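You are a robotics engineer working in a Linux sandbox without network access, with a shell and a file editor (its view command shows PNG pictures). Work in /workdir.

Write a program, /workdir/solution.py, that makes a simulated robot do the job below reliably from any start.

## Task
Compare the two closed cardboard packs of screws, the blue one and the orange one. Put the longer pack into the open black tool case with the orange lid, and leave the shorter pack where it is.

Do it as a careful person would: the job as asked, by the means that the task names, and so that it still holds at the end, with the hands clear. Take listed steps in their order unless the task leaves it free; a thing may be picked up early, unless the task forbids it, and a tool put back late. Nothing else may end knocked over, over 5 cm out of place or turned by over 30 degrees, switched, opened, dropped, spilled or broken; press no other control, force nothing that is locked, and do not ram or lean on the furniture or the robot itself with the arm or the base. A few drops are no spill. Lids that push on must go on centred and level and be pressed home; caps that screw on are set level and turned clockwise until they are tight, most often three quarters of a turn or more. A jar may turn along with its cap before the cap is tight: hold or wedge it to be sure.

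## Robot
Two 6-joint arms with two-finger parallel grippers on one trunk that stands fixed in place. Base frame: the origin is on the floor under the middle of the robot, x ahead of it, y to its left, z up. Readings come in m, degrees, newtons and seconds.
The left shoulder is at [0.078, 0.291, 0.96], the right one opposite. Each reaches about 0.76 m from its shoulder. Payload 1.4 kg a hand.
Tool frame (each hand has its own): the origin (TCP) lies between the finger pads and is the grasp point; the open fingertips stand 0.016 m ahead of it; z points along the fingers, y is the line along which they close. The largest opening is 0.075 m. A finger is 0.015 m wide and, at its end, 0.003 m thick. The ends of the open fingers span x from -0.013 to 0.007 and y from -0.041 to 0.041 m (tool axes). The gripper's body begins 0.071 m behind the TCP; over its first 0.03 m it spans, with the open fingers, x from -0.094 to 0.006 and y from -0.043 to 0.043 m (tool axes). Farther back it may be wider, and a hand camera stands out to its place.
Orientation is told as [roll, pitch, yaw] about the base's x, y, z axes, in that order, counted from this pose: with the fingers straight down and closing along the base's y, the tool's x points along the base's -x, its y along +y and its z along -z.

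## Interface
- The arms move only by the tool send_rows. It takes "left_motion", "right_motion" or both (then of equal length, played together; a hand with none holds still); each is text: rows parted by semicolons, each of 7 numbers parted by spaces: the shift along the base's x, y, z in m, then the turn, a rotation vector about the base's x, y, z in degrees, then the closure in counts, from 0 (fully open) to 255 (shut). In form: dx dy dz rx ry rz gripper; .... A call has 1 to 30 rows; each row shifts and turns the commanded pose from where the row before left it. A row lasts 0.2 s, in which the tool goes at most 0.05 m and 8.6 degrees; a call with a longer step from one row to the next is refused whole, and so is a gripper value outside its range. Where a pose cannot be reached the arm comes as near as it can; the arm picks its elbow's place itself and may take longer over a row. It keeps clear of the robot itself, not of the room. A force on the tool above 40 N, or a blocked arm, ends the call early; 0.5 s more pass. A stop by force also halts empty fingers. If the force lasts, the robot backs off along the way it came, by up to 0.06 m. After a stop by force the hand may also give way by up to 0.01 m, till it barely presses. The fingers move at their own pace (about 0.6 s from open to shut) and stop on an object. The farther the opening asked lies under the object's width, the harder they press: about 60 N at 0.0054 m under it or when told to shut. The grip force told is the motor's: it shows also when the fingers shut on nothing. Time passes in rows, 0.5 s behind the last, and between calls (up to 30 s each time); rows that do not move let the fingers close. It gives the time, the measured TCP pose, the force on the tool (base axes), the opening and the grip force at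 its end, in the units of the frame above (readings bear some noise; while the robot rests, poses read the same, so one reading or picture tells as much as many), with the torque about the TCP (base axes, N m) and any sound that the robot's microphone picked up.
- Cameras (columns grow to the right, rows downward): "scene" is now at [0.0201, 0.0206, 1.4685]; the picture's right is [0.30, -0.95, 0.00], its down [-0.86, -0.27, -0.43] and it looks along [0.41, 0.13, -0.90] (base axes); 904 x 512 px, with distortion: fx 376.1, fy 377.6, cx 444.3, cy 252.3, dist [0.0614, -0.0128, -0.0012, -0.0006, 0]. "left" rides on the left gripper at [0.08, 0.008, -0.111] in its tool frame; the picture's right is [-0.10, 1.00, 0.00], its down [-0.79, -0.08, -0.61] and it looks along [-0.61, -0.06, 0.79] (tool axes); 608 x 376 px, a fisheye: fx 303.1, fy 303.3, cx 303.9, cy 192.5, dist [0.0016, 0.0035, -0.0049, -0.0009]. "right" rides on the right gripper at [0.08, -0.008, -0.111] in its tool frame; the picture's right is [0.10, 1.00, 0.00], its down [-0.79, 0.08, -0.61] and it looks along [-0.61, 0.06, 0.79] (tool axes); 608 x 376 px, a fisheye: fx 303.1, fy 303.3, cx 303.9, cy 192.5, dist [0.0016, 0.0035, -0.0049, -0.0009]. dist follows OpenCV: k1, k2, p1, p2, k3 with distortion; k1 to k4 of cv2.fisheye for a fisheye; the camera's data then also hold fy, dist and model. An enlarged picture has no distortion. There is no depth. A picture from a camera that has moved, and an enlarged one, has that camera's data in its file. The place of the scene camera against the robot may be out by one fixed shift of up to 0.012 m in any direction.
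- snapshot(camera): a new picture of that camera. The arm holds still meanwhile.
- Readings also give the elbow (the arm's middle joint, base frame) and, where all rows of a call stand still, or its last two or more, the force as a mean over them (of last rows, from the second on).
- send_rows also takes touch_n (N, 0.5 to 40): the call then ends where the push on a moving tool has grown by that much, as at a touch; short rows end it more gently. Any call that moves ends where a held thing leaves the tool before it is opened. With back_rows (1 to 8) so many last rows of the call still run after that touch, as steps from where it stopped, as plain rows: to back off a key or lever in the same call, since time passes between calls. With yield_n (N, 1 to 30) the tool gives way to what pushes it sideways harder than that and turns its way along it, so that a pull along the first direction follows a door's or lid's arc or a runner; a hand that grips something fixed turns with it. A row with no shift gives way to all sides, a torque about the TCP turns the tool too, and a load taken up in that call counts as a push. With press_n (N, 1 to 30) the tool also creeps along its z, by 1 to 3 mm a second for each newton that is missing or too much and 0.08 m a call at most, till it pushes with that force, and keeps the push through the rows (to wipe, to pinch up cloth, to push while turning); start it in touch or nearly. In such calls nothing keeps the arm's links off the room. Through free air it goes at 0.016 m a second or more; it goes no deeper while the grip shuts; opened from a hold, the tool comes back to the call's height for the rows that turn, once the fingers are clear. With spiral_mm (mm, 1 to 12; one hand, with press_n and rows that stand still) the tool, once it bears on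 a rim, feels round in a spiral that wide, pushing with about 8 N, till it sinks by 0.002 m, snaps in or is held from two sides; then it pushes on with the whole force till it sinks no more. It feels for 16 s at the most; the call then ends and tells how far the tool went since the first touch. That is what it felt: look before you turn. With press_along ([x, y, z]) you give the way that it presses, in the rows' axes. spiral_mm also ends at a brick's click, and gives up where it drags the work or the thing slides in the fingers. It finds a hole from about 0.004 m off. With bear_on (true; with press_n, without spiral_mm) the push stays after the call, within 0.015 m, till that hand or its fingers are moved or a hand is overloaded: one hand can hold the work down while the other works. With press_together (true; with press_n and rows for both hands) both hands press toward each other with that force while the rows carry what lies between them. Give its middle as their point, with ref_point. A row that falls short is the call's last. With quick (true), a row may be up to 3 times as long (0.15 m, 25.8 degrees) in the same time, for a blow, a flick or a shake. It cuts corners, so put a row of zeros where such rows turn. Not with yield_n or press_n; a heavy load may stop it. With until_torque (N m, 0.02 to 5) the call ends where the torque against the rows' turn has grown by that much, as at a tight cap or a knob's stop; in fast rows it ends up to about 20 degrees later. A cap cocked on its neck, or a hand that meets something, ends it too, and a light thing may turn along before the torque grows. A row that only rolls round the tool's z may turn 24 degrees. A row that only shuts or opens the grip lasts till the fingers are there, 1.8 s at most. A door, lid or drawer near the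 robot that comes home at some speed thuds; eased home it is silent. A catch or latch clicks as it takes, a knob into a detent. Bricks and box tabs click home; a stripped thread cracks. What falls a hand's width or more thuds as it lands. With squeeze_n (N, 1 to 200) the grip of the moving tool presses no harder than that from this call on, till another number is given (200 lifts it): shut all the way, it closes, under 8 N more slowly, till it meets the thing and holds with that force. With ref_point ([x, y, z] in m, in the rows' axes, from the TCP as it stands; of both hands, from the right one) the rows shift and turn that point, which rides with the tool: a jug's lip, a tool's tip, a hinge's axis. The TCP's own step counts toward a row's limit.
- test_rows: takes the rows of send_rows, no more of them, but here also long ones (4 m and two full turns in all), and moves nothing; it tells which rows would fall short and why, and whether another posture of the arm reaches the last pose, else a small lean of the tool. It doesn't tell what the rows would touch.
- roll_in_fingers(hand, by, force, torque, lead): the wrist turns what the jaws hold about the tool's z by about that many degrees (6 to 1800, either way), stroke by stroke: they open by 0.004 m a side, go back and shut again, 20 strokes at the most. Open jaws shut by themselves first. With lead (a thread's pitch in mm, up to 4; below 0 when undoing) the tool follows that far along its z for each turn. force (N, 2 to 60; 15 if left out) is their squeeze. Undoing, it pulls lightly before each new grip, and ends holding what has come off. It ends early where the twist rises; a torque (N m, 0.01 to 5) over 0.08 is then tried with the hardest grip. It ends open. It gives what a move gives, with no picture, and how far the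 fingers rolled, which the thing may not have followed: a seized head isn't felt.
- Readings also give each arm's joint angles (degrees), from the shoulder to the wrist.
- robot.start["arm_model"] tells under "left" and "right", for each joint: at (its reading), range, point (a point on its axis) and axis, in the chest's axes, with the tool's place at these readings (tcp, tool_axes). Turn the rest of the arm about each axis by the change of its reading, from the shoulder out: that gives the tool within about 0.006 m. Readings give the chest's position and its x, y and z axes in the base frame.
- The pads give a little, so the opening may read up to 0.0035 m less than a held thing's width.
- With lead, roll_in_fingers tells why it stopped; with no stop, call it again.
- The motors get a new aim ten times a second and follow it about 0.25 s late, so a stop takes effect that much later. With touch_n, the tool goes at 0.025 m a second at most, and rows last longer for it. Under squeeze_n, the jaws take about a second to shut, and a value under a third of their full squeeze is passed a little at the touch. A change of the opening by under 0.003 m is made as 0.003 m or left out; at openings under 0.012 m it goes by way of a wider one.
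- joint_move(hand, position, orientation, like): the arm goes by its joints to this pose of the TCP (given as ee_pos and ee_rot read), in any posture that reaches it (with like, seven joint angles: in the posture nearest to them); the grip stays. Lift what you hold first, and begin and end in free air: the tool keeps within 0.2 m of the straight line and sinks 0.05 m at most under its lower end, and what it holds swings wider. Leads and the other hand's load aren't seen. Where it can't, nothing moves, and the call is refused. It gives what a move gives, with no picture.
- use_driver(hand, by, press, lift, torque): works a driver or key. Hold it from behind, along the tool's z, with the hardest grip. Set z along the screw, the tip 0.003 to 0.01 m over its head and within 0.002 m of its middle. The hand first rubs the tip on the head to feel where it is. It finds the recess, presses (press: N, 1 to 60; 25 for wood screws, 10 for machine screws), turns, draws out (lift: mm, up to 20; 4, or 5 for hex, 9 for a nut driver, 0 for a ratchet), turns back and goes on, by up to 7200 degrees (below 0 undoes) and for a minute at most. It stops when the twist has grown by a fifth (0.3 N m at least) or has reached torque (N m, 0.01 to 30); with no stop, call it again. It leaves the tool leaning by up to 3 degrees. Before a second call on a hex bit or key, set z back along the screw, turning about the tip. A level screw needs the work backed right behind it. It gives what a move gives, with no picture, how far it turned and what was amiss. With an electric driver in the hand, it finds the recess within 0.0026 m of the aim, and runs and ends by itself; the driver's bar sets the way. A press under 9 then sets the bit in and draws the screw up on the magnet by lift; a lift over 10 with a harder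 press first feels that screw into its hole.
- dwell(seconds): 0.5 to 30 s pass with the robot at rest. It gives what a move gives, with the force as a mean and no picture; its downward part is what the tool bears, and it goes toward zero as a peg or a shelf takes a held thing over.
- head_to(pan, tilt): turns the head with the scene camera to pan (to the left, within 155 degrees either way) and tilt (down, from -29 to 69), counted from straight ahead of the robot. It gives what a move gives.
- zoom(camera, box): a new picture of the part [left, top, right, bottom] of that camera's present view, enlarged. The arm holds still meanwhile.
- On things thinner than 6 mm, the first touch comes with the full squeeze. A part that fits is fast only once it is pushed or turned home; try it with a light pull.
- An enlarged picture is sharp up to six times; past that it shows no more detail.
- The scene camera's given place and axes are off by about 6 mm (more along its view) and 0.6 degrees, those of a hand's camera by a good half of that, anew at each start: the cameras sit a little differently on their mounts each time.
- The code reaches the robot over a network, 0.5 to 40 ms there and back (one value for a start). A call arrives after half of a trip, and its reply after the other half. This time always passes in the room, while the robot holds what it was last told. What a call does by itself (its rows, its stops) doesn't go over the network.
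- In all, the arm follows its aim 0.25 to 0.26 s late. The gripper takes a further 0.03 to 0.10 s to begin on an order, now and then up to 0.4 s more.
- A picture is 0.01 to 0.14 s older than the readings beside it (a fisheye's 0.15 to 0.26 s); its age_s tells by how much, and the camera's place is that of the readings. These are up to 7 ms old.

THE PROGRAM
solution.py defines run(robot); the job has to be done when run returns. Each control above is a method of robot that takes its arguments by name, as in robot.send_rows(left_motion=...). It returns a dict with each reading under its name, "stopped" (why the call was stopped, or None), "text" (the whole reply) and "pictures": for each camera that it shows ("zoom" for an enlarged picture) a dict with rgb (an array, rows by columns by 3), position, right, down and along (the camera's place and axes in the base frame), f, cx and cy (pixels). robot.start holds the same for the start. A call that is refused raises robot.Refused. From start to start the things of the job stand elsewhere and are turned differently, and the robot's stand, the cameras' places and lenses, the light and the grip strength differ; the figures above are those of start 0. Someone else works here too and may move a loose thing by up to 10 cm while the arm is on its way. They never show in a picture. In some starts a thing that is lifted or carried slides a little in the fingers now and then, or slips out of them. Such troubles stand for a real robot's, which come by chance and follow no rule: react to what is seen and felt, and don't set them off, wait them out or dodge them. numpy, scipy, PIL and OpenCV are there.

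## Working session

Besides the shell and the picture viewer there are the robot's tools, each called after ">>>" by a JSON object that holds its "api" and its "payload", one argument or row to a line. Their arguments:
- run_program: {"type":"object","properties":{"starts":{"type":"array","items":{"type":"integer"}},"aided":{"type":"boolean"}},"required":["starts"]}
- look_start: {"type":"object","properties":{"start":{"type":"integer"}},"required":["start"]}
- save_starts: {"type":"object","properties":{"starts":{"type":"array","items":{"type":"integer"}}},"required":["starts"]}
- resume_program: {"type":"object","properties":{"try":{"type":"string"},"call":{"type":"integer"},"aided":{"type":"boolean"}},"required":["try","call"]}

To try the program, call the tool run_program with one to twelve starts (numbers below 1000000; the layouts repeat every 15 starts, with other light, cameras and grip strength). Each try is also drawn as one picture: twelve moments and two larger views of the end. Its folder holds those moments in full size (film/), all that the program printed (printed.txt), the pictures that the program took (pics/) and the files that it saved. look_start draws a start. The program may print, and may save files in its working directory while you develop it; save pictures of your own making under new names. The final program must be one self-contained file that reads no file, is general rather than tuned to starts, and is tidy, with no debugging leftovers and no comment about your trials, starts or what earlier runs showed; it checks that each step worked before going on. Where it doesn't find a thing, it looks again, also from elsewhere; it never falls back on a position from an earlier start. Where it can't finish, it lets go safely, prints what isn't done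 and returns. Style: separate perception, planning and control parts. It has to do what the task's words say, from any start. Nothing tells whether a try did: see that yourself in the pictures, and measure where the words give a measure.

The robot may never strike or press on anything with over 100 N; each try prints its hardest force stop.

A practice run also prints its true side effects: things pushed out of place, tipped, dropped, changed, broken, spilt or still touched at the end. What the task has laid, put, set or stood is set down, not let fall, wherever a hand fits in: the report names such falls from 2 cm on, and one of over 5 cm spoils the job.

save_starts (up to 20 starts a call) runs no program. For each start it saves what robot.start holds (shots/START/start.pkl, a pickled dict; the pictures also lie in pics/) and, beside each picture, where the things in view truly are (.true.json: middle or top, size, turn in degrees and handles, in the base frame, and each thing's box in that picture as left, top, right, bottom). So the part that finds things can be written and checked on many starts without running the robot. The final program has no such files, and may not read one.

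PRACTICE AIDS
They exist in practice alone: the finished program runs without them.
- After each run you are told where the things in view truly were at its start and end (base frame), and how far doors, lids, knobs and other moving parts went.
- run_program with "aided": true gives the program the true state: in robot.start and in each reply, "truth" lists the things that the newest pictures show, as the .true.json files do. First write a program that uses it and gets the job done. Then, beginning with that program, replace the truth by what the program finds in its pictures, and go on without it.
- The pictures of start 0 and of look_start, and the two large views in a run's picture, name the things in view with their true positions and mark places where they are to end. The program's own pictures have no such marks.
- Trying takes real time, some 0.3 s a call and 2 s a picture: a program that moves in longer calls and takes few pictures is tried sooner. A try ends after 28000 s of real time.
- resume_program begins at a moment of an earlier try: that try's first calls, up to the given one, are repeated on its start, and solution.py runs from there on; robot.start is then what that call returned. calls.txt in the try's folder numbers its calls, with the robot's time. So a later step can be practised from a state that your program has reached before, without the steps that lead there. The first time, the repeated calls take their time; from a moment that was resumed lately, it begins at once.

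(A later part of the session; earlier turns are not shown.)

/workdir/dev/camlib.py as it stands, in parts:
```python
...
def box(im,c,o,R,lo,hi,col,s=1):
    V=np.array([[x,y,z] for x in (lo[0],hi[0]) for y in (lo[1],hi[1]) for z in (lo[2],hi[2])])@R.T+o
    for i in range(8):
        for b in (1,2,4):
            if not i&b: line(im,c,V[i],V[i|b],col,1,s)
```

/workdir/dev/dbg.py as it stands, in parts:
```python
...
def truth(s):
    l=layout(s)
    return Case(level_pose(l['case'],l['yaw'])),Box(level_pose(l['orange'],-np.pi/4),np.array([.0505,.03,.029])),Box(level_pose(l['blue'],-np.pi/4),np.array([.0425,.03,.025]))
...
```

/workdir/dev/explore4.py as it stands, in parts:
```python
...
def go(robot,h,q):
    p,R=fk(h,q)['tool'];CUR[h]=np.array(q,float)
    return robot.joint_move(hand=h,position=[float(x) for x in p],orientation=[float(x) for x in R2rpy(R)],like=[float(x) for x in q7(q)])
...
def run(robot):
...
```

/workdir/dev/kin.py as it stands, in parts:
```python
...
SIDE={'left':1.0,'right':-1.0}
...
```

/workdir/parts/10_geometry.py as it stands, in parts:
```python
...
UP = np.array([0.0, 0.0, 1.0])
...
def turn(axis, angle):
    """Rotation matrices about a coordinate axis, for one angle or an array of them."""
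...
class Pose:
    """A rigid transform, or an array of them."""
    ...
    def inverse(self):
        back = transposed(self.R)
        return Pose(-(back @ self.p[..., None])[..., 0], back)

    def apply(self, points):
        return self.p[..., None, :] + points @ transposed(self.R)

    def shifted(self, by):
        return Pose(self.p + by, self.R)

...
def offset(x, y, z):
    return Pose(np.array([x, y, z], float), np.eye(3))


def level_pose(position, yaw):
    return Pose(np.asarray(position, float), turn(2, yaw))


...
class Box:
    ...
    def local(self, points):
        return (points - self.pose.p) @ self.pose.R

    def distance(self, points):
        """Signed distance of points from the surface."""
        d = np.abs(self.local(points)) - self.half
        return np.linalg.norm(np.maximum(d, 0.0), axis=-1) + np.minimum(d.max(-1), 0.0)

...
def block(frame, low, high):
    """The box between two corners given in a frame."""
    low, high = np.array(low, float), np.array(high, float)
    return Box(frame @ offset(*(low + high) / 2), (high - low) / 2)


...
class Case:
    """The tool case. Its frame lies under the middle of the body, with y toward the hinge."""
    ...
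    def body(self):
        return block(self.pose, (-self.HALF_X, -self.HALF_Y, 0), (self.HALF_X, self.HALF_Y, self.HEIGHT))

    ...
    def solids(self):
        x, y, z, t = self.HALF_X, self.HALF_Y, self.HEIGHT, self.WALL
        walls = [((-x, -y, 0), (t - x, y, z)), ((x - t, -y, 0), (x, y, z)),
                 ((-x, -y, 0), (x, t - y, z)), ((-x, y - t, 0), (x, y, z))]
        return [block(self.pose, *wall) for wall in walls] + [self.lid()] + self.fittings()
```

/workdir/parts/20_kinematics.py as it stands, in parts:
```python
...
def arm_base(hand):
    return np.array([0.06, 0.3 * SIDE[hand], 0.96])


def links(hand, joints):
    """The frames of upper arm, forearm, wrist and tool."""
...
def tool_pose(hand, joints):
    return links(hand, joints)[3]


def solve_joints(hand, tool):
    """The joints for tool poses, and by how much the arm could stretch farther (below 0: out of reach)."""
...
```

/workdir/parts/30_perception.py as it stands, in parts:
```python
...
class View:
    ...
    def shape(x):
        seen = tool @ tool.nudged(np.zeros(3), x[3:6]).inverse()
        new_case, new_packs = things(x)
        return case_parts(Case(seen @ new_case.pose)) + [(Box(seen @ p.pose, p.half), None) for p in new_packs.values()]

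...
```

```bash
cd /workdir; for f in dev/feas.py dev/dbg.py dev/explore4.py dev/truth.py dev/data.py dev/p0.py dev/handerr.py; do echo "#### $f"; cat $f; done; ls runs; ls runs/007_start0; cat runs/007_start0/calls.txt | head -30
```

```text
#### dev/feas.py
import sys;sys.path.insert(0,'/workdir/dev')
from kin import *
from truth import layout
from scipy.optimize import differential_evolution as de
def spheres(g=0.075):
    T=[]
    for s in (1,-1):
        h=g/2
        T+=[(-0.001,s*(h+0.001),0.010,0.007),(-0.008,s*(h+0.003),-0.008,0.012),(-0.006,s*(h+0.007),-0.03,0.013),(-0.035,s*(h+0.007),-0.028,0.012)]
        T+=[(x,s*(h+0.016),-0.054,0.014) for x in (-0.005,-0.031,-0.057,-0.083)]
    T+=[(x,y,-0.073,0.014) for x in (-0.005,-0.031,-0.057,-0.083) for y in (-0.031,0,0.031)]
    T+=[(-0.044,0,z,0.031) for z in (-0.105,-0.135,-0.165)]+[(-0.083,0,-0.095,0.017)]
    T+=[(x,0.004,-0.12,0.011) for x in (0.0,0.02,0.04,0.06)]+[(0.087,0.0,-0.12,0.024)]
    W=[(0,y,0,0.033) for y in (-0.012,0.012)]+[(-0.025,0,0.04,0.034),(-0.055,0,0.074,0.034),(-0.08,0,0.074,0.034)]
    F=[(-0.06,0,z,0.036) for z in np.linspace(0.06,0.21,6)]+[(0,0,0,0.055)]
    U=[(0,0,z,0.05) for z in (0.1,0.16,0.21)]
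    return dict(tool=np.array(T),wrist=np.array(W),fore=np.array(F),upper=np.array(U))
SP=spheres()
def cloud(hand,q):
    F=fk(hand,q);C=[];r=[]
    for k,S in SP.items():
        o,R=F[k];C.append(o[...,None,:]+S[:,:3]@np.swapaxes(R,-1,-2));r.append(S[:,3])
    return np.concatenate(C,-2),np.concatenate(r)
def sdf(P,b):
    o,R,h=b;d=np.abs((P-o)@R)-h
    return np.linalg.norm(np.maximum(d,0),axis=-1)+np.minimum(d.max(-1),0)
def case_boxes(o,yaw):
    R=rot(2,yaw);B=[]
    for c,h in (((0.197,0,0.065),(0.003,0.11,0.065)),((-0.197,0,0.065),(0.003,0.11,0.065)),((0,0.107,0.065),(0.2,0.003,0.065)),((0,-0.107,0.065),(0.2,0.003,0.065))):
        B.append((o+R@c,R,np.array(h)))
    L=R@rot(0,-np.radians(100));B.append((o+R@[0,0.11,0.131]+L@[0,-0.11,0.027],L,np.array([0.2,0.11,0.027])))
    return B
LO=np.array([-148,-88,2,-88,2,-118.]);HI=np.array([173,118,175,88,178,118.])
H=np.array([0.0505,0.03,0.029])
CORN=np.array([[a,b,c] for a in (-1,1) for b in (-1,1) for c in (-1,1)])*H
def evalp(x,hand,lay,drop,full=False):
    u,v,psi,t,gx,rx,ry=x
    Rc=rot(2,lay['yaw']);Rp=rot(2,psi)@rot(1,ry)@rot(0,rx)
    K=CORN@np.swapaxes(Rp,-1,-2)
    c=lay['case']+np.stack([u,v,0.008+drop-K[...,2].min(-1)],-1)@Rc.T
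    R=Rp@rot(1,-t)@DOWN
    p=c+np.einsum('nij,nj->ni',Rp,np.stack([gx,0*gx,0*gx+0.010],-1))
    q,m=ik(hand,p,R);C,r=cloud(hand,q)
    cl=np.min([(sdf(C,b)-r).min(-1) for b in case_boxes(lay['case'],lay['yaw'])],0)
    loc=(K+c[:,None]-lay['case'])@Rc
    pc=(np.array([0.194,0.104])-np.abs(loc[...,:2])).min((-1,-2))
    jm=np.minimum(q-LO,HI-q).min(-1)
    sc=np.minimum.reduce([cl,pc,(m-0.002)*3,(jm-2)*0.005])
    if full: return cl,pc,m,q,p
    return -sc
if __name__=='__main__':
  for s in range(15):
    lay=layout(s)
    for hand in SIDE:
        out=''
        for name,tl,drop in (('level',1e-6,0),('tilt30',0.52,0),('lvl+2cm',1e-6,0.02)):
            r=de(evalp,[(-0.17,0.17),(-0.08,0.08),(-np.pi,np.pi),(-0.9,0.9),(-0.02,0.02),(-tl,tl),(-tl,tl)],args=(hand,lay,drop),vectorized=True,updating='deferred',popsize=30,maxiter=120,polish=False,seed=0,strategy='rand1bin')
            x=r.x;cl,pc,m,q,p=evalp(x[:,None],hand,lay,drop,True)
            out+=' | %s %4.0f t%3.0f roll%4.0f'%(name,-r.fun*1000,np.degrees(x[3]),q[0,5])
            if name=='tilt30': out+=' rx%3.0f ry%3.0f'%tuple(np.degrees(x[5:]))
        print(s,hand[0],out,flush=True)
#### dev/dbg.py
import sys;sys.path.insert(0,'/workdir/dev')
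exec(open('/workdir/dev/p0.py').read())
from data import *
from truth import layout
np.set_printoptions(precision=3,suppress=True,linewidth=170)
def mkview(c,last,cam):
    v=View(c)
    if cam=='scene': return v
    v.tool=Pose(np.array(last[cam+'_ee_pos']),Rotation.from_euler('xyz',last[cam+'_ee_rot'],degrees=True).as_matrix()@FINGERS_DOWN)
    v.camera=v.camera.shifted(v.tool.R@camera_offset(v,v.tool));v.ignore_hand(v.tool,last[cam+'_opening'])
    return v
def yawof(P,per=360): return (np.degrees(np.arctan2(P.R[1,0],P.R[0,0]))+per/2)%per-per/2
def canvas(v,g=0.7):
    im=(255*(v.rgb[...,::-1]/255)**g).astype(np.uint8).copy()
    cs,_=cv2.findContours(v.usable,cv2.RETR_LIST,cv2.CHAIN_APPROX_NONE);cv2.drawContours(im,cs,-1,(255,0,255),1);return im
def draw(im,v,b,col):
    V=b.corners();e=b.local(v.eye)
    for i in range(8):
        for k,bit in enumerate((4,2,1)):
            if not i&bit and any(SIGNS[i,j]*e[j]>b.half[j] for j in range(3) if j!=k):
                cv2.polylines(im,[np.round(np.clip(v.project(np.linspace(V[i],V[i|bit],12)),-3e3,3e3)*16).astype(np.int32)],False,col,1,cv2.LINE_AA,4)
def truth(s):
    l=layout(s)
    return Case(level_pose(l['case'],l['yaw'])),Box(level_pose(l['orange'],-np.pi/4),np.array([.0505,.03,.029])),Box(level_pose(l['blue'],-np.pi/4),np.array([.0425,.03,.025]))
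def run_of(s): return glob.glob('/workdir/runs/00[78]_start%d'%s)[0]
#### dev/explore4.py
LOG=[]
class Rec:
    def __init__(s,robot): s.r=robot;s.start=robot.start;s.Refused=robot.Refused;s.last=robot.start
    def __getattr__(s,n):
        def f(tag=None,**k):
            r=getattr(s.r,n)(**k)
            if 'left_ee_pos' in r: s.last=r
            LOG.append((n,dict(k,tag=tag),r));return r
        return f
def clear(hand,Q,obs):
    C,r=cloud(hand,Q)
    return np.min([(sdf(C,b)-r).min(-1) for b in obs],0)
def route(hand,a,b,obs,rng=np.random.default_rng(0)):
    best=None
    need=min(0.04,clear(hand,np.array([a,b]),obs).min()*0.8)
    for i in range(600):
        if i==0: W=[a,b]
        else:
            lift=rng.uniform(0,40);f=np.sort(rng.uniform(0,1,2))
            W=[a]+[np.clip(a+(b-a)*x+np.array([0,-1,0.5,0.4,0,0])*lift*rng.uniform(0.3,1)+rng.normal(0,4,6)*[1,1,2,1,0,0],LO+3,HI-3) for x in f]+[b]
        Q=np.vstack([np.linspace(W[j],W[j+1],15) for j in range(len(W)-1)])
        c=np.linalg.norm(np.diff(fk(hand,Q)['tool'][0],axis=0),axis=1).sum()+30*max(0,need-clear(hand,Q,obs).min())
        if best is None or c<best[0]: best=(c,W)
        if i==0 and clear(hand,Q,obs).min()>=need: break
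    return best[1]
CUR={}
def follow(robot,h,W,grip=0,step=1.0,**k):
    Q=[W[0]]
    for a,b in zip(W,W[1:]):
        D=np.linspace(a,b,20);P,R=fk(h,D)['tool']
        n=int(max(np.linalg.norm(np.diff(P,axis=0),axis=1).max()*19/0.04,np.degrees(Rot.from_matrix(R[1:]@np.swapaxes(R[:-1],1,2)).magnitude()).max()*19/8)/step)+1
        Q+=list(np.linspace(a,b,n+1)[1:])
    P,R=fk(h,np.array(Q))['tool'];n=len(Q)
    rows=[' '.join('%.5f'%x for x in [*(P[i+1]-P[i]),*Rot.from_matrix(R[i+1]@R[i].T).as_rotvec(degrees=True)])+' %d'%grip for i in range(n-1)]
    rows+=['0 0 0 0 0 0 %d'%grip]*2
    for i in range(0,len(rows),30):
        r=robot.send_rows(**{h+'_motion':';'.join(rows[i:i+30])},**k)
        if r['stopped']: print('STOP',r['stopped'])
    CUR[h]=np.array(W[-1],float)
    return r
def go(robot,h,q):
    p,R=fk(h,q)['tool'];CUR[h]=np.array(q,float)
    return robot.joint_move(hand=h,position=[float(x) for x in p],orientation=[float(x) for x in R2rpy(R)],like=[float(x) for x in q7(q)])
def zoom_at(robot,c,p,half,tag):
    u,v=proj(c,p);h=half*c['f']/np.linalg.norm(p-c['position'])
    return robot.zoom(tag=tag,camera='scene',box=[int(u-h*1.766),int(v-h),int(u+h*1.766),int(v+h)])
def okq(q,m): return m>0.003 and (q>LO+2).all() and (q<HI-2).all()
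def run(robot):
    robot=Rec(robot)
    try:
        up=';'.join(['0 0 0.03 0 0 0 0']*3)
        robot.send_rows(left_motion=up,right_motion=up)
        park=np.array([-25,15,90,70,90,0.])
        go(robot,'left',park);go(robot,'right',park)
        robot.head_to(pan=10,tilt=58)
        r=robot.snapshot(tag='scene',camera='scene');c=r['pictures']['scene']
        T=r['truth']['things'] if isinstance(r['truth'],dict) else r['truth']
        cs=[t for t in T if t['name']=='open tool case'][0];y=np.radians(cs['yaw'])
        o=np.array(cs['centre'])+0.024*np.array([-np.sin(y),np.cos(y),0]);o[2]=0.45
        T+=robot.start['truth']['things'] if isinstance(robot.start['truth'],dict) else robot.start['truth']
        pk=np.array([t for t in T if t['name']=='screw box' and t['size'][0]>0.09][0]['centre'])
        zoom_at(robot,c,o+[0,0,0.15],0.33,'zcase');zoom_at(robot,c,pk+[0.045,0.045,0],0.14,'zpack')
        obs=case_boxes(o,y)+[(np.array([0.5,0.2,0.35]),np.eye(3),np.array([1,1,0.1])),(pk+[0.046,0.046,0],rot(2,np.pi/4),np.array([0.1,0.05,0.03]))]
        def view(h,p,R,tag):
            q,m=ik(h,p,R)
            if not okq(q,m) or clear(h,q,obs)<0.018: return False
            follow(robot,h,route(h,CUR[h],q,obs));robot.snapshot(tag=tag,camera=h);return True
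        for t,d in ((0,0.2),(0,0.12),(15,0.09),(35,0.15),(35,0.09)):
            R=rot(2,-np.pi/4)@rot(1,-np.radians(t))@DOWN
            view('left',pk+[0,0,0.01]-R[:,2]*d,R,'pack%d_%d'%(t,d*100))
        for h in ('left','right'):
            base=np.array([0.06,0.3*SIDE[h],0]);a=np.arctan2(*(o-base)[1::-1]);e=np.array([np.cos(a),np.sin(a),0])
            if h=='right': follow(robot,'left',route('left',CUR['left'],park,obs))
            for back,z,t in ((0.12,0.80,0),(0.2,0.72,10),(0.08,0.68,15),(0.05,0.64,33)):
                for extra in (0,0.04,0.08,0.12):
                    if view(h,o*[1,1,0]-e*(back+extra)+[0,0,z],rot(2,a)@rot(1,-np.radians(t))@DOWN,'case%d'%t): break
    finally:
        pickle.dump(LOG,open('log.pkl','wb'))
#### dev/truth.py
import json,numpy as np
def things(s):
    seen={}
    for c in ('scene','left','right'):
        for t in json.load(open(f'/workdir/shots/{s%15}/pics/000_{c}.true.json'))['things']:
            seen[(t['name'],tuple(t['centre']))]=t
    return list(seen.values())
def layout(s):
    T=things(s);c=[t for t in T if t['name']=='open tool case'][0]
    y=np.radians(c['yaw']);back=np.array([-np.sin(y),np.cos(y),0])
    o=np.array(c['centre'])+0.024*back;o[2]=0.45
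    p=np.array([t for t in T if t['name']=='screw box' and t['size'][0]>0.09][0]['centre'])
    return dict(case=o,yaw=y,orange=p,blue=p+[0.092,0.092,-0.004],board=p+[0.0424,0.0424,-0.038])
#### dev/data.py
import pickle,glob,re,numpy as np,cv2
def shots(run):
    L=pickle.load(open(run+'/log.pkl','rb'));out={};last=None
    for n,k,r in L:
        if 'left_ee_pos' in r: last=r
        if k.get('tag') and r.get('pictures'):
            cam=list(r['pictures'])[0];out[(k['tag'],k['camera'])]=(r['pictures'][cam],last)
    return out
def bgr(c,g=1): return (255*(c['rgb'][...,::-1]/255)**g).astype(np.uint8)
def tile(ims,n,w):
    ims=[cv2.resize(i,(w,int(w*ims[0].shape[0]/ims[0].shape[1])),interpolation=cv2.INTER_AREA) for i in ims]
    ims+=[ims[0]*0]*(-len(ims)%n)
    return np.vstack([np.hstack(ims[i:i+n]) for i in range(0,len(ims),n)])
#### dev/p0.py
exec(open('/workdir/parts/10_geometry.py').read())
exec(open('/workdir/parts/20_kinematics.py').read())
exec(open('/workdir/parts/30_perception.py').read())
#### dev/handerr.py
exec(open('/workdir/dev/dbg.py').read())
import pickle
res={}
for s in range(15):
    S=shots(run_of(s));C,O,B=truth(s);prev={};ims=[]
    for (tag,cam),(c,last) in S.items():
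        if cam=='scene': continue
        v=mkview(c,last,cam)
        def T(x): return v.tool@(v.tool.nudged(x[:3],x[3:6])).inverse()
        def shape(x):
            t=T(x);cc=Case(t@C.pose)
            return [(cc.body(),DARKNESS),(cc.lid(),REDNESS),(Box(t@O.pose,O.half),None),(Box(t@B.pose,B.half),None)]
        best=None
        for r,st in ((25,None),(12,None),(12,prev.get(cam))):
            x,sup=fit_edges(v,shape,[.01]*3+[.06]*3,narrowing(r),C.fittings(),start=st)
            if best is None or sup>best[1]: best=(x,sup)
        x,sup=best;prev[cam]=x
        q=np.delete(last[cam+'_joint angles'],2);qt,_=solve_joints(cam,v.tool.nudged(x[:3],x[3:6]))
        res[s,tag,cam]=(q,x,sup)
        if s in (0,2,3,5,9): print(s,cam[0],'%-9s'%tag,(x[:3]*1000).round(0),np.degrees(x[3:6]).round(1),'dq',(qt-q).round(1),'%.2f'%sup)
        im=canvas(v)
        for b,f in shape(x): draw(im,v,b,(0,255,0))
        ims.append(im)
    cv2.imwrite('/tmp/h%d.png'%s,tile(ims[:9],3,500))
pickle.dump(res,open('/tmp/handerr.pkl','wb'))
002_start8
003_start0
004_start0
005_start0
006_start0
007_start0
007_start1
007_start2
007_start3
007_start4
007_start5
007_start6
007_start7
008_start10
008_start11
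008_start12
008_start13
008_start14
008_start8
008_start9
calls.txt
film
film.png
log.pkl
pics
printed.txt
solution.py
1 1.2 s send_rows
2 2.5 s joint_move
3 3.8 s joint_move
4 4.9 s head_to
5 5.0 s snapshot
6 5.0 s zoom
7 5.1 s zoom
8 8.4 s send_rows
9 8.5 s snapshot
10 10.1 s send_rows
11 10.1 s snapshot
12 11.5 s send_rows
13 11.5 s snapshot
14 13.1 s send_rows
15 13.1 s snapshot
16 14.5 s send_rows
17 14.5 s snapshot
18 17.1 s send_rows
19 17.1 s snapshot
20 18.9 s send_rows
21 18.9 s snapshot
22 23.7 s send_rows
```

View /workdir/runs/007_start0/film.png

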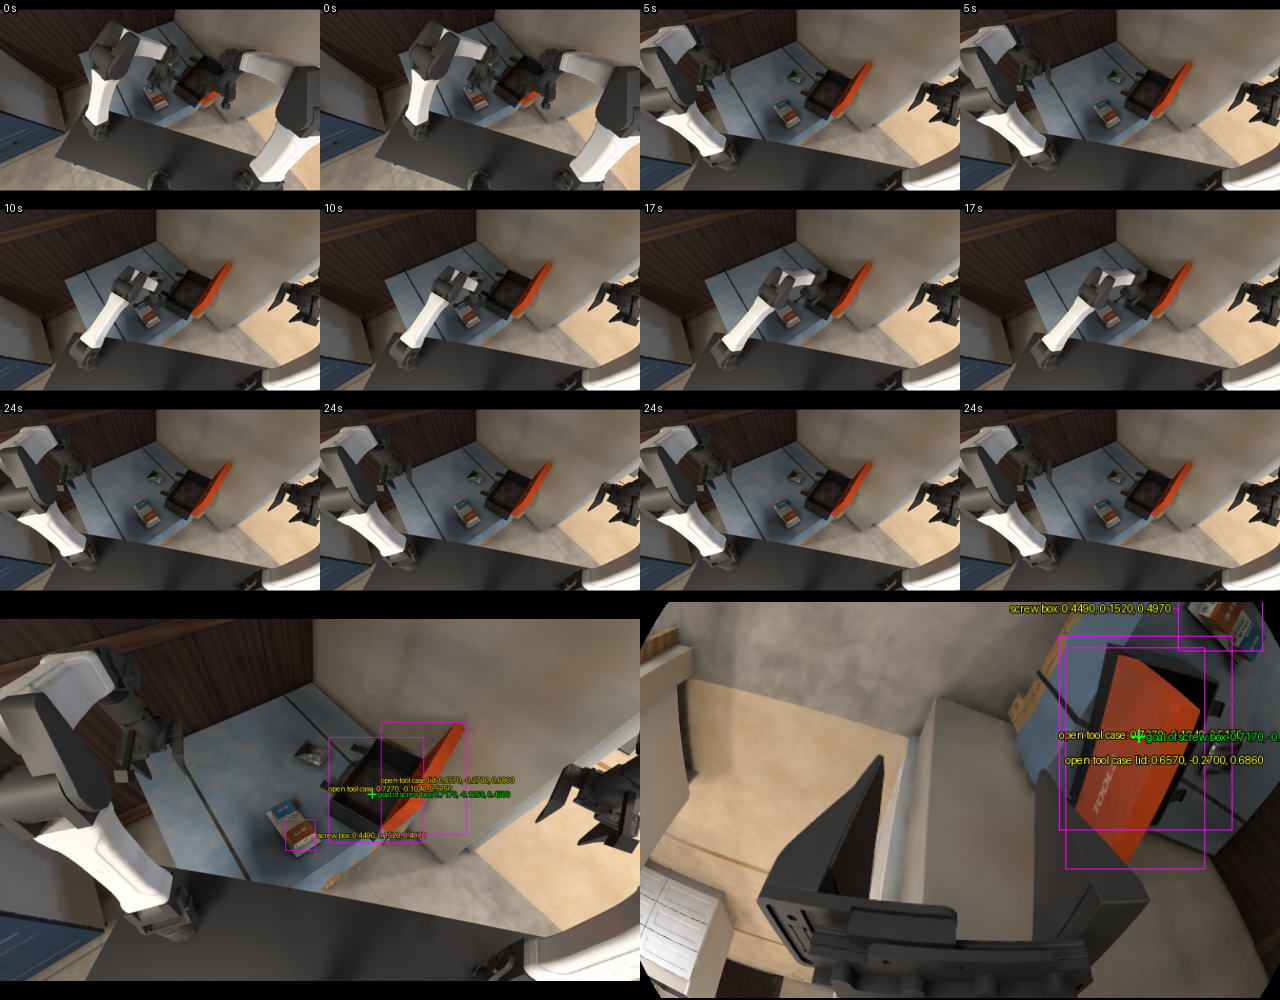

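```bash
cd /workdir; cat > parts/40_planning.py <<'EOF'


# ======================================================================================
# Planning
# ======================================================================================

PARKED = np.array([-25.0, 15.0, 90.0, 70.0, 90.0, 0.0])
LOOK_BACK, NEAR_BACK = 0.13, 0.06   # how far before the grasp the hand stops to look
LIFT = 0.05
OVER_RIM = 0.025
ROOMY = 0.014                       # more room than this is hardly worth anything


def link_balls(hand):
    """Balls (x, y, z, radius) that cover upper arm, forearm, wrist and open hand, each in its link's frame."""
    upper = [(0, 0, z, 0.05) for z in (0.1, 0.16, 0.21)]
    fore = [(-0.06, 0, z, 0.036) for z in np.linspace(0.06, 0.21, 6)] + [(0, 0, 0, 0.055)]
    wrist = [(0, -0.012, 0, 0.033), (0, 0.012, 0, 0.033), (-0.025, 0, 0.04, 0.034),
             (-0.055, 0, 0.074, 0.034), (-0.08, 0, 0.074, 0.034)]
    across = (-0.005, -0.031, -0.057, -0.083)
    finger = [(-0.001, 0.0385, 0.01, 0.007), (-0.008, 0.0405, -0.008, 0.012), (-0.006, 0.0445, -0.03, 0.013),
              (-0.035, 0.0445, -0.028, 0.012)] + [(x, 0.0535, -0.054, 0.014) for x in across]
    tool = [(x, side * y, z, r) for x, y, z, r in finger for side in (-1, 1)]
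    tool += [(x, y, -0.073, 0.014) for x in across for y in (-0.031, 0, 0.031)]
    tool += [(-0.044, 0, z, 0.031) for z in (-0.105, -0.135, -0.165)] + [(-0.083, 0, -0.095, 0.017)]
    tool += [(x, 0.005 * SIDE[hand], -0.12, 0.011) for x in (0.0, 0.02, 0.04, 0.06)]
    tool += [(0.086, 0.009 * SIDE[hand], -0.119, 0.017)]
    return [np.array(balls, float) for balls in (upper, fore, wrist, tool)]


LINK_BALLS = {hand: link_balls(hand) for hand in SIDE}


def room(centres, radii, obstacles):
    """The least gap between sets of balls and the obstacles."""
    return np.min([(box.distance(centres) - radii).min(-1) for box in obstacles], axis=0)


def pack_room(pose, half, obstacles):
    """The least gap between a pack at these poses and the obstacles."""
    lattice = np.array(list(itertools.product(np.linspace(-1, 1, 5), (-1, 0, 1), (-1, 1))))
    return room(pose.apply(lattice * half), 0.0, obstacles)


def joint_room(joints):
    """How many degrees the joints are from their limits and the upper arm from the trunk's plate."""
    plate = np.interp(joints[..., 0], [45, 58, 70, 90], [118, 103, 100, 98]) - joints[..., 1]
    return np.minimum(np.minimum(joints - JOINT_LOW, JOINT_HIGH - joints).min(-1), plate)


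@dataclass(frozen=True)
class Arm:
    """What is known of an arm. The bias leads from the tool as it is read to the tool as it truly stands."""
    hand: str
    bias: Pose = offset(0, 0, 0)

    def tool(self, joints):
        return tool_pose(self.hand, joints) @ self.bias

    def solve(self, tool):
        return solve_joints(self.hand, tool @ self.bias.inverse())

    def balls(self, joints):
        upper, fore, wrist, tool = links(self.hand, joints)
        frames = upper, fore, tool @ self.bias @ tool.inverse() @ wrist, tool @ self.bias
        balls = LINK_BALLS[self.hand]
        return (np.concatenate([frame.apply(b[:, :3]) for frame, b in zip(frames, balls)], -2),
                np.concatenate([b[:, 3] for b in balls]))

    def margin(self, tool, obstacles):
        """The room that tool poses leave to the obstacles and, in like measure, to the arm's limits."""
        joints, slack = self.solve(tool)
        return np.minimum.reduce([room(*self.balls(joints), obstacles), 4 * slack, 0.005 * joint_room(joints)])

    def bearing(self, point):
        away = point - arm_base(self.hand)
        return np.arctan2(away[1], away[0])


@dataclass(frozen=True)
class Site:
    """The pack that is to be moved, and what stands round it."""
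    pack: Box
    case: Case
    others: tuple

    def standing(self):
        return self.case.solids() + list(self.others)

    def obstacles(self):
        return self.standing() + [block(offset(0, 0, self.case.table_z), (-2, -2, -1), (2, 2, 0))]

    def hover(self, goal):
        """The pack's poses straight over these ones, clear of the case's rim if they are in it."""
        inside = self.case.body().distance(goal.p) < 0
        over_rim = self.case.table_z + Case.HEIGHT + OVER_RIM - lowest(goal, self.pack.half)
        return goal.shifted(np.where(inside, np.maximum(over_rim, LIFT), LIFT)[..., None] * UP)


@dataclass(frozen=True)
class Plan:
    """One carry: which hand, its pose in the pack's frame, and the pack's pose where it is let go."""
    hand: str
    grip: Pose
    goal: Pose
    into_case: bool
    margin: float
    merit: float


def lowest(pose, half):
    return pose.p[..., 2] - np.abs(pose.R[..., 2, :]) @ half


def best_of(merit, bounds, rounds=120, crowd=240):
    """The values within bounds with the highest merit, which is asked for many candidates at a time."""
    found = differential_evolution(lambda x: -merit(*x), bounds, strategy="randtobest1bin", maxiter=rounds,
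                                   popsize=crowd // len(bounds), recombination=0.9, tol=0.0, atol=2e-5,
                                   polish=False, vectorized=True, updating="deferred", seed=0)
    return found.x


def worth(margin):
    return np.interp(margin, [-1.0, ROOMY, 0.03], [-1.0, ROOMY, 0.019])


GRIP_BOUNDS = [(-0.35, 0.9), (-0.012, 0.012), (0.015, 0.023)]


def grip_headings(arm, pack):
    """The ways round in which the fingers fit over the pack and the wrist can turn to it."""
    yaw = np.arctan2(pack.pose.R[1, 0], pack.pose.R[0, 0]) - arm.bearing(pack.centre)
    return [k * np.pi / 2 for k in range(4)
            if 2 * pack.half[1 - k % 2] < FULL_OPENING - 0.008 and np.cos(yaw + k * np.pi / 2) > -0.35]


def make_grip(half, heading, tilt, along, depth):
    """A grip from above, leaning about the line of the pads, and what speaks against it."""
    place = np.stack([along, 0 * along, half[2] - depth], -1)
    grip = level_pose(np.zeros(3), heading) @ Pose(place, turn(1, -tilt) @ FINGERS_DOWN)
    return grip, 0.15 * np.abs(along) + 0.25 * (GRIP_BOUNDS[2][1] - depth) + 0.002 * np.abs(tilt - 0.2)


def pick_margin(arm, site, grasp):
    obstacles = site.obstacles()
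    stops = [grasp, grasp @ offset(0, 0, -0.03), grasp @ offset(0, 0, -NEAR_BACK), grasp.shifted(LIFT * UP)]
    return np.min([arm.margin(tool, obstacles) for tool in stops], axis=0)


def put_margin(arm, site, grip, goal):
    obstacles, rise = site.obstacles(), site.hover(goal).p - goal.p
    margins = [arm.margin(goal.shifted(share * rise) @ grip, obstacles) for share in (0, 0.2, 0.4, 0.7, 1)]
    margins += [pack_room(goal.shifted(share * rise), site.pack.half, site.standing()) for share in (0, 1)]
    return np.min(margins, axis=0)


def spot_bounds(arm, site):
    x, y, bearing = Case.HALF_X - 0.04, Case.HALF_Y - 0.04, arm.bearing(site.case.pose.p)
    return [(-x, x), (-y, y), (bearing - 1.9, bearing + 1.9), (-0.1, 0.1), (-0.36, 0.36)]


def make_spot(site, heading, x, y, yaw, roll, pitch):
    """A pose in which the pack touches the case's floor, and what speaks against it: it has to tip down if it leans."""
    axes = turn(2, yaw) @ turn(1, pitch) @ turn(0, roll) @ turn(2, -heading)
    height = np.abs(axes[..., 2, :]) @ site.pack.half
    place = site.case.pose.p + np.stack([x, y, Case.WALL + height], -1) @ site.case.pose.R.T
    return Pose(place, axes), 0.4 * (height - site.pack.half[2]) + 0.005 * np.abs(roll)


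def plan_direct(arm, site, heading, from_anywhere=False):
    """The best grip and spot in the case for one hand; from_anywhere leaves aside where the pack lies now."""
    def plan(*x):
        grip, awkward = make_grip(site.pack.half, heading, *x[:3])
        goal, leaning = make_spot(site, heading, *x[3:])
        margin = put_margin(arm, site, grip, goal)
        if not from_anywhere:
            margin = np.minimum(margin, pick_margin(arm, site, site.pack.pose @ grip))
        return Plan(arm.hand, grip, goal, True, margin, worth(margin) - awkward - leaning)

    return plan(*best_of(lambda *x: plan(*x).merit, GRIP_BOUNDS + spot_bounds(arm, site)))


def plan_spot(arm, site, grip):
    """The best spot in the case for a pack that is already held."""
    ahead = np.cross(grip.R[:, 1], UP)
    heading = np.round(np.arctan2(ahead[1], ahead[0]) / (np.pi / 2)) * np.pi / 2

    def plan(*x):
        goal, leaning = make_spot(site, heading, *x)
        margin = put_margin(arm, site, grip, goal)
        return Plan(arm.hand, grip, goal, True, margin, worth(margin) - leaning)

    return plan(*best_of(lambda *x: plan(*x).merit, spot_bounds(arm, site), crowd=160))
EOF
cat > dev/p0.py <<'EOF'
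import glob as _g
for _f in sorted(_g.glob('/workdir/parts/[1-6]*.py')): exec(compile(open(_f).read(),_f,'exec'))
EOF
cat > dev/t_plan.py <<'EOF'
exec(open('/workdir/dev/dbg.py').read())
import time
def desc(p,site):
    t=np.degrees(np.arccos(-p.grip.R[2,2]));lean=np.degrees(np.arccos(p.goal.R[2,2]))
    q,sl=Arm(p.hand).solve(p.goal@p.grip)
    return '%s m%5.1f merit%5.1f t%3.0f d%3.0f gx%3.0f lean%3.0f rise%3.0f uv%s q%s'%(p.hand[0],p.margin*1e3,p.merit*1e3,t,(site.pack.half[2]-p.grip.p[2])*1e3,p.grip.p[0]*1e3,lean,(p.goal.p[2]-site.case.table_z-.008-site.pack.half[2])*1e3,site.case.body().local(p.goal.p)[:2],q.round(0))
if __name__=='__main__':
  for s in map(int,sys.argv[1:]):
    C,O,B=truth(s);site=Site(O,C,(B,))
    for h in SIDE:
        a=Arm(h)
        for hd in grip_headings(a,O):
            t0=time.time();p=plan_direct(a,site,hd);print(s,desc(p,site),'%.1fs'%(time.time()-t0),flush=True)
        if s in (0,8,2,3) and h=='right': print(s,'free',desc(plan_direct(a,site,0,True),site))
EOF
export OMP_NUM_THREADS=1; (python dev/t_plan.py 0 1 2 3 4 5 6 > /tmp/a.txt 2>&1 &  python dev/t_plan.py 7 8 9 10 11 12 13 14 > /tmp/b.txt 2>&1; wait); cat /tmp/a.txt /tmp/b.txt
```

```text
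0 l m-10.3 merit-13.3 t 52 d 22 gx -3 lean  2 rise  2 uv[ 0.16  -0.045] q[ 32. 120.  21. -15.  96.   4.] 17.3s
0 r m-376.4 merit-379.7 t  7 d 15 gx  8 lean  0 rise  0 uv[0.144 0.052] q[ 18. 112.  14.  49.  96.  49.] 5.9s
0 r m-371.6 merit-373.9 t 19 d 15 gx  0 lean  0 rise  0 uv[0.125 0.033] q[ 19. 112.  14.  49.  71. -73.] 5.9s
0 free r m  7.5 merit  3.0 t 37 d 15 gx  0 lean  6 rise  3 uv[0.13  0.019] q[ 26. 112.  24.  14. 113.  44.]
1 l m 14.0 merit 11.0 t 17 d 15 gx -5 lean  0 rise  0 uv[0.127 0.018] q[ 29. 108.  27.  28.  89.  -2.] 13.3s
1 r m-245.2 merit-249.8 t 11 d 15 gx 12 lean  0 rise  0 uv[0.105 0.061] q[ 25. 114.  14.  53.  79.  88.] 9.5s
1 r m-218.1 merit-222.8 t 39 d 15 gx 12 lean  0 rise  0 uv[0.065 0.024] q[ 30. 111.  29.   2.  81. -12.] 7.2s
2 l m 13.0 merit  5.9 t 24 d 15 gx -5 lean  9 rise  9 uv[-0.125 -0.013] q[ 24. 109.  27.  13.  83. -22.] 16.8s
2 r m-394.6 merit-396.8 t  8 d 15 gx  0 lean  0 rise  0 uv[-0.113 -0.066] q[ 31. 111.  14.  53.  97.  71.] 9.3s
2 r m-390.1 merit-392.4 t 18 d 15 gx -0 lean  0 rise  0 uv[-0.007 -0.062] q[ 23. 111.  14.  38.  85. -15.] 9.8s
2 free r m  3.6 merit -7.0 t 33 d 15 gx  0 lean 21 rise 18 uv[-0.092 -0.023] q[ 30. 117.  21. -12.  82. -12.]
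3 l m  9.1 merit  1.3 t 33 d 15 gx  0 lean 12 rise 11 uv[-0.12  -0.017] q[ 22. 113.  25.   2.  72. -28.] 19.8s
3 r m-223.7 merit-234.2 t  1 d 15 gx 12 lean 21 rise 16 uv[-0.156 -0.07 ] q[ 36. 110.  14.  35.  90.   1.] 18.7s
3 r m-209.4 merit-212.7 t 29 d 15 gx  4 lean  0 rise  0 uv[-0.153 -0.062] q[ 34. 114.  14.  24.  80. -18.] 6.3s
3 free r m-10.8 merit-13.5 t 49 d 18 gx -0 lean  0 rise  0 uv[-0.072 -0.061] q[ 26. 120.  17.  -6.  83.  -6.]
4 l m 14.0 merit  5.6 t 19 d 15 gx -0 lean 15 rise 14 uv[-0.121 -0.013] q[  7. 109.  27.  15.  73. -37.] 21.4s
4 r m-632.7 merit-644.9 t  2 d 15 gx 12 lean 21 rise 19 uv[-0.1  -0.07] q[ 41. 107.  14.  42.  82. -42.] 14.7s
4 r m-596.8 merit-601.6 t 41 d 15 gx 12 lean  0 rise  0 uv[-0.063 -0.03 ] q[ 33. 112.  14.  21.  66. -32.] 7.1s
5 l m 14.0 merit  6.4 t 22 d 15 gx -6 lean 10 rise 10 uv[-0.124 -0.012] q[ 14. 109.  27.  15.  80. -28.] 16.8s
5 r m-412.3 merit-424.5 t  1 d 15 gx 12 lean 21 rise 19 uv[-0.159 -0.07 ] q[ 41. 109.  14.  38.  97.  35.] 17.6s
5 r m-395.8 merit-400.1 t 30 d 15 gx 11 lean  0 rise  0 uv[-0.098 -0.048] q[ 36. 112.  14.  24.  86.  -8.] 7.5s
6 l m 14.0 merit  9.7 t 23 d 15 gx -7 lean  3 rise  2 uv[-0.127 -0.016] q[ 19. 109.  27.  22.  83. -25.] 16.4s
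6 r m-526.6 merit-530.7 t  0 d 15 gx 12 lean  0 rise  0 uv[-0.135 -0.039] q[ 35. 110.  14.  56.  90. 104.] 7.8s
6 r m-516.8 merit-519.4 t 28 d 15 gx -0 lean  0 rise  0 uv[-0.119 -0.028] q[ 39. 112.  14.  27.  93.   5.] 6.6s
7 l m 30.0 merit 17.9 t 21 d 20 gx -0 lean  0 rise  0 uv[0.007 0.   ] q[ 20. 101.  47.  13.  81. -24.] 5.7s
7 r m-436.8 merit-442.0 t 52 d 15 gx 12 lean  0 rise  0 uv[0.064 0.04 ] q[ 52. 107.  47. -24. 108.  15.] 7.0s
8 l m-117.7 merit-130.6 t 45 d 15 gx-12 lean 21 rise 19 uv[-0.082  0.07 ] q[ 38. 124.  14. -24.  88.  -7.] 13.8s
8 r m-202.3 merit-204.6 t 22 d 15 gx  0 lean  0 rise  0 uv[-0.135 -0.004] q[  8. 113.  14.  32.  83. -17.] 6.0s
8 r m-208.7 merit-212.7 t  5 d 15 gx-12 lean  0 rise  0 uv[-0.15   0.066] q[ 16. 112.  14.  50.  87. -37.] 9.9s
8 free r m 14.0 merit  5.6 t 19 d 15 gx -0 lean 15 rise 14 uv[-0.121  0.013] q[  9. 109.  27.  15.  72. -39.]
9 l m 30.0 merit 17.6 t 51 d 23 gx  0 lean  0 rise  0 uv[-0.01   0.007] q[ 19. 112.  37. -18. 108.  15.] 10.2s
9 r m-635.6 merit-640.4 t 17 d 15 gx 12 lean  0 rise  0 uv[-0.096 -0.052] q[ 33. 112.  14.  54.  73.  91.] 8.8s
9 r m-603.1 merit-608.1 t 46 d 15 gx 12 lean  0 rise  0 uv[-0.085  0.003] q[ 51. 113.  14.  28. 129.  53.] 6.9s
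10 l m 30.0 merit 17.8 t 29 d 21 gx  0 lean  0 rise  0 uv[-0.007 -0.001] q[ 23. 108.  34.   9.  87.  -5.] 6.2s
10 r m-233.1 merit-238.1 t 46 d 15 gx 12 lean  0 rise  0 uv[-0.117  0.017] q[ 46. 120.  14.  -0.  87.  -3.] 7.6s
11 l m 14.1 merit 13.2 t 10 d 20 gx -0 lean  0 rise  0 uv[-0.127 -0.02 ] q[ 20. 109.  27.  35.  87. -19.] 10.2s
11 r m-432.2 merit-436.8 t 12 d 15 gx 12 lean  0 rise  0 uv[-0.082 -0.061] q[ 31. 112.  14.  53.  78.  96.] 8.7s
11 r m-406.0 merit-410.8 t 40 d 15 gx 12 lean  0 rise  0 uv[-0.115 -0.045] q[ 48. 116.  14.  20. 117.  38.] 7.2s
12 l m 29.8 merit 17.8 t 36 d 22 gx -0 lean  0 rise  0 uv[-0.005  0.002] q[ 16. 106.  40.   3.  71. -28.] 5.2s
12 r m-451.9 merit-456.8 t 17 d 15 gx 12 lean  0 rise  0 uv[-0.069  0.061] q[  42.  113.   14.   49.  107. -105.] 9.1s
12 r m-416.2 merit-421.3 t 47 d 15 gx 12 lean  0 rise  0 uv[-0.049  0.003] q[ 40. 116.  14.   9. 115.  26.] 7.4s
13 l m 14.0 merit  8.5 t 24 d 15 gx-11 lean  5 rise  3 uv[0.127 0.012] q[ 17. 109.  27.  20.  82. -28.] 20.4s
13 r m-822.3 merit-826.5 t  0 d 15 gx 12 lean  0 rise  0 uv[0.059 0.043] q[ 30. 108.  14.  58.  90.  48.] 7.3s
13 r m-813.5 merit-816.1 t 27 d 15 gx  0 lean  0 rise  0 uv[0.05  0.016] q[ 32. 111.  14.  29.  84. -11.] 5.2s
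14 l m 29.9 merit 17.8 t 29 d 21 gx -0 lean  0 rise  0 uv[-0.005  0.001] q[ 19. 104.  42.   9.  77. -26.] 6.3s
14 r m-455.1 merit-459.9 t 18 d 15 gx 12 lean  0 rise  0 uv[-0.069  0.001] q[ 36. 113.  14.  49.  73. 106.] 12.1s
14 r m-417.8 merit-422.9 t 48 d 15 gx 12 lean  0 rise  0 uv[ 0.088 -0.059] q[ 37. 119.  14.   9. 122.  34.] 4.7s
```

```bash
cd /workdir; python - <<'EOF'
import re
p='parts/40_planning.py';s=open(p).read()
old=s[s.index('def room(centres'):s.index('def pack_room')]
new='''def room(centres, radii, obstacles):
    """The least gap between sets of balls and the obstacles."""
    points = np.ascontiguousarray(centres.reshape(-1, 3).T, np.float32)
    least = np.full(points.shape[1], np.inf, np.float32)
    for box in obstacles:
        axes, centre, half = (np.float32(a) for a in (box.pose.R.T, box.centre[:, None], box.half[:, None]))
        out = np.abs(axes @ (points - centre)) - half
        gap = np.sqrt((np.maximum(out, 0) ** 2).sum(0)) + np.minimum(out.max(0), 0)
        least = np.minimum(least, gap)
    return (least.reshape(centres.shape[:-1]) - radii).min(-1).astype(float)


'''
s=s.replace(old,new)
s=s.replace('''    obstacles = site.obstacles()
    stops = [grasp, grasp @ offset(0, 0, -0.03), grasp @ offset(0, 0, -NEAR_BACK), grasp.shifted(LIFT * UP)]
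    return np.min([arm.margin(tool, obstacles) for tool in stops], axis=0)
''','''    stops = [grasp, grasp @ offset(0, 0, -0.03), grasp @ offset(0, 0, -NEAR_BACK), grasp.shifted(LIFT * UP)]
    return arm.margin(stacked(stops), site.obstacles()).min(0)
''')
s=s.replace('''    obstacles, rise = site.obstacles(), site.hover(goal).p - goal.p
    margins = [arm.margin(goal.shifted(share * rise) @ grip, obstacles) for share in (0, 0.2, 0.4, 0.7, 1)]
    margins += [pack_room(goal.shifted(share * rise), site.pack.half, site.standing()) for share in (0, 1)]
    return np.min(margins, axis=0)
''','''    rise = site.hover(goal).p - goal.p
    stops = stacked([goal.shifted(share * rise) for share in (0, 0.2, 0.4, 0.7, 1)])
    return np.minimum(arm.margin(stops @ grip, site.obstacles()).min(0),
                      pack_room(stops[::4], site.pack.half, site.standing()).min(0))
''')
open(p,'w').write(s)
p='parts/10_geometry.py';s=open(p).read()
s=s.replace('''def level_pose(''','''def stacked(poses):
    return Pose(np.stack([pose.p for pose in poses]), np.stack([pose.R for pose in poses]))


def level_pose(''')
open(p,'w').write(s)
EOF
cat > /tmp/prof.py <<'EOF'
exec(open('/workdir/dev/t_plan.py').read().split("if __name__")[0])
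import cProfile,pstats
C,O,B=truth(3);site=Site(O,C,(B,))
cProfile.run("p=plan_direct(Arm('left'),site,0)",'/tmp/prof');print(desc(p,site))
pstats.Stats('/tmp/prof').sort_stats('tottime').print_stats(10)
EOF
OMP_NUM_THREADS=1 python /tmp/prof.py | cut -c1-160
```

```text
l m  8.9 merit  1.3 t 33 d 15 gx -0 lean 11 rise 11 uv[-0.12  -0.017] q[ 22. 113.  24.   2.  73. -27.]
Mon Dec 28 19:51:43 2026    /tmp/prof

         207979 function calls (207977 primitive calls) in 2.815 seconds

   Ordered by: internal time
   List reduced from 198 to 10 due to restriction <10>

   ncalls  tottime  percall  cumtime  percall filename:lineno(function)
      366    0.905    0.002    1.126    0.003 /workdir/parts/40_planning.py:34(room)
     1098    0.415    0.000    0.422    0.000 /workdir/parts/10_geometry.py:59(apply)
     6466    0.261    0.000    0.265    0.000 /workdir/parts/10_geometry.py:49(__matmul__)
     9267    0.188    0.000    0.188    0.000 {method 'reduce' of 'numpy.ufunc' objects}
      244    0.108    0.000    0.809    0.003 /workdir/parts/40_planning.py:70(balls)
     2806    0.106    0.000    0.111    0.000 /workdir/parts/10_geometry.py:23(turn)
      244    0.104    0.000    2.116    0.009 /workdir/parts/40_planning.py:77(margin)
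      244    0.088    0.000    0.125    0.001 /workdir/parts/20_kinematics.py:33(solve_joints)
      244    0.034    0.000    0.213    0.001 /workdir/parts/20_kinematics.py:18(links)
```

```bash
cd /workdir; cat > /tmp/t2.py <<'EOF'
exec(open('/workdir/dev/t_plan.py').read().split("if __name__")[0])
def variant(s,h,drop,lean,roll,gx,depth,w):
    C,O,B=truth(s);site=Site(O,C,(B,));arm=Arm(h)
    def plan(*x):
        grip, awkward = make_grip(site.pack.half, 0, *x[:3])
        goal, leaning = make_spot(site, 0, *x[3:])
        goal=goal.shifted(drop*UP)
        margin = put_margin(arm, site, grip, goal)
        return Plan(arm.hand, grip, goal, True, margin, margin - w*(awkward + leaning))
    b=[(-.35,.9),(-gx,gx),(depth,.023)]+spot_bounds(arm,site)[:3]+[(-roll,roll),(-lean,lean)]
    x=best_of(lambda *x: plan(*x).merit,b,rounds=200,crowd=320)
    print(s,(drop,lean,roll,gx,depth,w),desc(plan(*x),site),np.degrees(x[5:]).round(0),flush=True)
for s,h in eval(sys.argv[1]):
    variant(s,h,0,.36,.1,.012,.015,0.01)
    variant(s,h,0,.36,.3,.012,.015,0.01)
    variant(s,h,0,.6,.1,.012,.015,0.01)
    variant(s,h,0,.36,.1,.03,.015,0.01)
    variant(s,h,0,.01,.01,.012,.015,0.01)
    variant(s,h,0.015,.01,.01,.012,.015,0.01)
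EOF
export OMP_NUM_THREADS=1; (python /tmp/t2.py '[(0,"right"),(0,"left")]' > /tmp/a.txt 2>&1 &  python /tmp/t2.py '[(3,"left"),(2,"left")]' > /tmp/b.txt 2>&1; wait); cat /tmp/a.txt /tmp/b.txt
```

```text
0 (0, 0.36, 0.1, 0.012, 0.015, 0.01) r m 13.1 merit 13.0 t 17 d 15 gx  1 lean 21 rise 19 uv[0.119 0.014] q[ 25. 109.  27.  14. 113.  42.] [-23.   6. -21.]
0 (0, 0.36, 0.3, 0.012, 0.015, 0.01) r m 16.9 merit 16.7 t 11 d 15 gx -3 lean 26 rise 22 uv[ 0.117 -0.003] q[ 24. 108.  28.  11. 106.  49.] [-31.  15. -21.]
0 (0, 0.6, 0.1, 0.012, 0.015, 0.01) r m 17.1 merit 16.9 t  6 d 15 gx  8 lean 35 rise 26 uv[0.116 0.011] q[ 26. 108.  29.  12. 116.  42.] [-26.   6. -34.]
0 (0, 0.36, 0.1, 0.03, 0.015, 0.01) r m 13.1 merit 13.0 t 17 d 15 gx  1 lean 21 rise 19 uv[0.12  0.014] q[ 25. 109.  27.  14. 113.  42.] [-23.   6. -21.]
0 (0, 0.01, 0.01, 0.012, 0.015, 0.01) r m  5.0 merit  5.0 t 39 d 15 gx-10 lean  1 rise  1 uv[0.118 0.023] q[ 26. 113.  22.  14. 114.  35.] [-16.   1.   1.]
0 (0.015, 0.01, 0.01, 0.012, 0.015, 0.01) r m  9.8 merit  9.7 t 45 d 15 gx -7 lean  1 rise 16 uv[0.114 0.024] q[ 27. 111.  25.  13. 123.  43.] [-25.   1.   1.]
0 (0, 0.36, 0.1, 0.012, 0.015, 0.01) l m -7.3 merit -7.4 t 29 d 15 gx -8 lean 20 rise 17 uv[ 0.159 -0.045] q[ 36. 115.  23.  -3. 112.  26.] [ -1.  -4. -19.]
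0 (0, 0.36, 0.3, 0.012, 0.015, 0.01) l m -7.3 merit -7.4 t 28 d 16 gx -7 lean 21 rise 18 uv[ 0.16 -0.05] q[ 35. 112.  28.  -5. 111.  26.] [ -0.  -5. -20.]
0 (0, 0.6, 0.1, 0.012, 0.015, 0.01) l m -7.3 merit -7.4 t 19 d 15 gx -5 lean 31 rise 22 uv[ 0.16  -0.002] q[ 32. 110.  34. -14.  78. -10.] [-48.  -0. -31.]
0 (0, 0.36, 0.1, 0.03, 0.015, 0.01) l m -5.8 merit -6.0 t 52 d 16 gx-30 lean 21 rise 19 uv[ 0.16  -0.069] q[ 25. 115.  52. -59.  79.  -9.] [-41.   6. -21.]
0 (0, 0.01, 0.01, 0.012, 0.015, 0.01) l m-10.5 merit-10.5 t 52 d 19 gx -5 lean  1 rise  1 uv[ 0.16  -0.041] q[ 33. 120.  21. -12.  96.   5.] [-25.  -0.  -1.]
0 (0.015, 0.01, 0.01, 0.012, 0.015, 0.01) l m -7.3 merit -7.4 t 50 d 16 gx-12 lean  1 rise 16 uv[0.159 0.033] q[ 36. 114.  26.  -9.  81.  -8.] [-48.   1.  -1.]
3 (0, 0.36, 0.1, 0.012, 0.015, 0.01) l m 11.9 merit 11.8 t 22 d 15 gx  8 lean 21 rise 19 uv[-0.123 -0.016] q[ 22. 111.  26.   3.  72. -28.] [-56.   6. -21.]
3 (0, 0.36, 0.3, 0.012, 0.015, 0.01) l m 14.7 merit 14.6 t 18 d 15 gx  4 lean 27 rise 23 uv[-0.12   0.003] q[ 23. 110.  27.   1.  82. -33.] [-60.  17. -21.]
3 (0, 0.6, 0.1, 0.012, 0.015, 0.01) l m 16.1 merit 15.9 t  9 d 15 gx 12 lean 35 rise 26 uv[-0.117 -0.013] q[ 21. 109.  28.   2.  72. -27.] [-56.   6. -34.]
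3 (0, 0.36, 0.1, 0.03, 0.015, 0.01) l m 11.9 merit 11.8 t 22 d 15 gx  8 lean 21 rise 19 uv[-0.123 -0.016] q[ 22. 111.  26.   3.  72. -28.] [-56.   6. -21.]
3 (0, 0.01, 0.01, 0.012, 0.015, 0.01) l m  3.1 merit  3.1 t 43 d 15 gx  8 lean  1 rise  1 uv[-0.137 -0.031] q[ 21. 116.  20.   6.  69. -25.] [-54.   1.  -1.]
3 (0.015, 0.01, 0.01, 0.012, 0.015, 0.01) l m  9.5 merit  9.5 t 46 d 15 gx-11 lean  1 rise 16 uv[-0.109 -0.024] q[ 21. 112.  25.   2.  67. -25.] [-54.   1.   1.]
2 (0, 0.36, 0.1, 0.012, 0.015, 0.01) l m 17.5 merit 17.4 t 12 d 15 gx -4 lean 21 rise 19 uv[-0.117 -0.01 ] q[ 24. 108.  29.  11.  82. -22.] [-48.   6. -21.]
2 (0, 0.36, 0.3, 0.012, 0.015, 0.01) l m 19.4 merit 19.2 t  9 d 15 gx -7 lean 27 rise 23 uv[-0.115  0.008] q[ 25. 108.  29.   9.  93. -26.] [-52.  17. -21.]
2 (0, 0.6, 0.1, 0.012, 0.015, 0.01) l m 20.1 merit 20.0 t  1 d 15 gx -1 lean 35 rise 26 uv[-0.114 -0.009] q[ 23. 107.  30.  11.  81. -22.] [-49.   6. -34.]
2 (0, 0.36, 0.1, 0.03, 0.015, 0.01) l m 17.5 merit 17.4 t 12 d 15 gx -4 lean 21 rise 19 uv[-0.117 -0.01 ] q[ 24. 108.  29.  11.  82. -22.] [-48.   6. -21.]
2 (0, 0.01, 0.01, 0.012, 0.015, 0.01) l m  9.1 merit  9.0 t 32 d 15 gx-12 lean  1 rise  1 uv[-0.123 -0.024] q[ 23. 111.  25.  14.  79. -20.] [-46.   1.   1.]
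2 (0.015, 0.01, 0.01, 0.012, 0.015, 0.01) l m 16.1 merit 16.0 t 34 d 15 gx-10 lean  1 rise 16 uv[-0.116 -0.018] q[ 23. 108.  28.  12.  78. -20.] [-46.   1.   1.]
```

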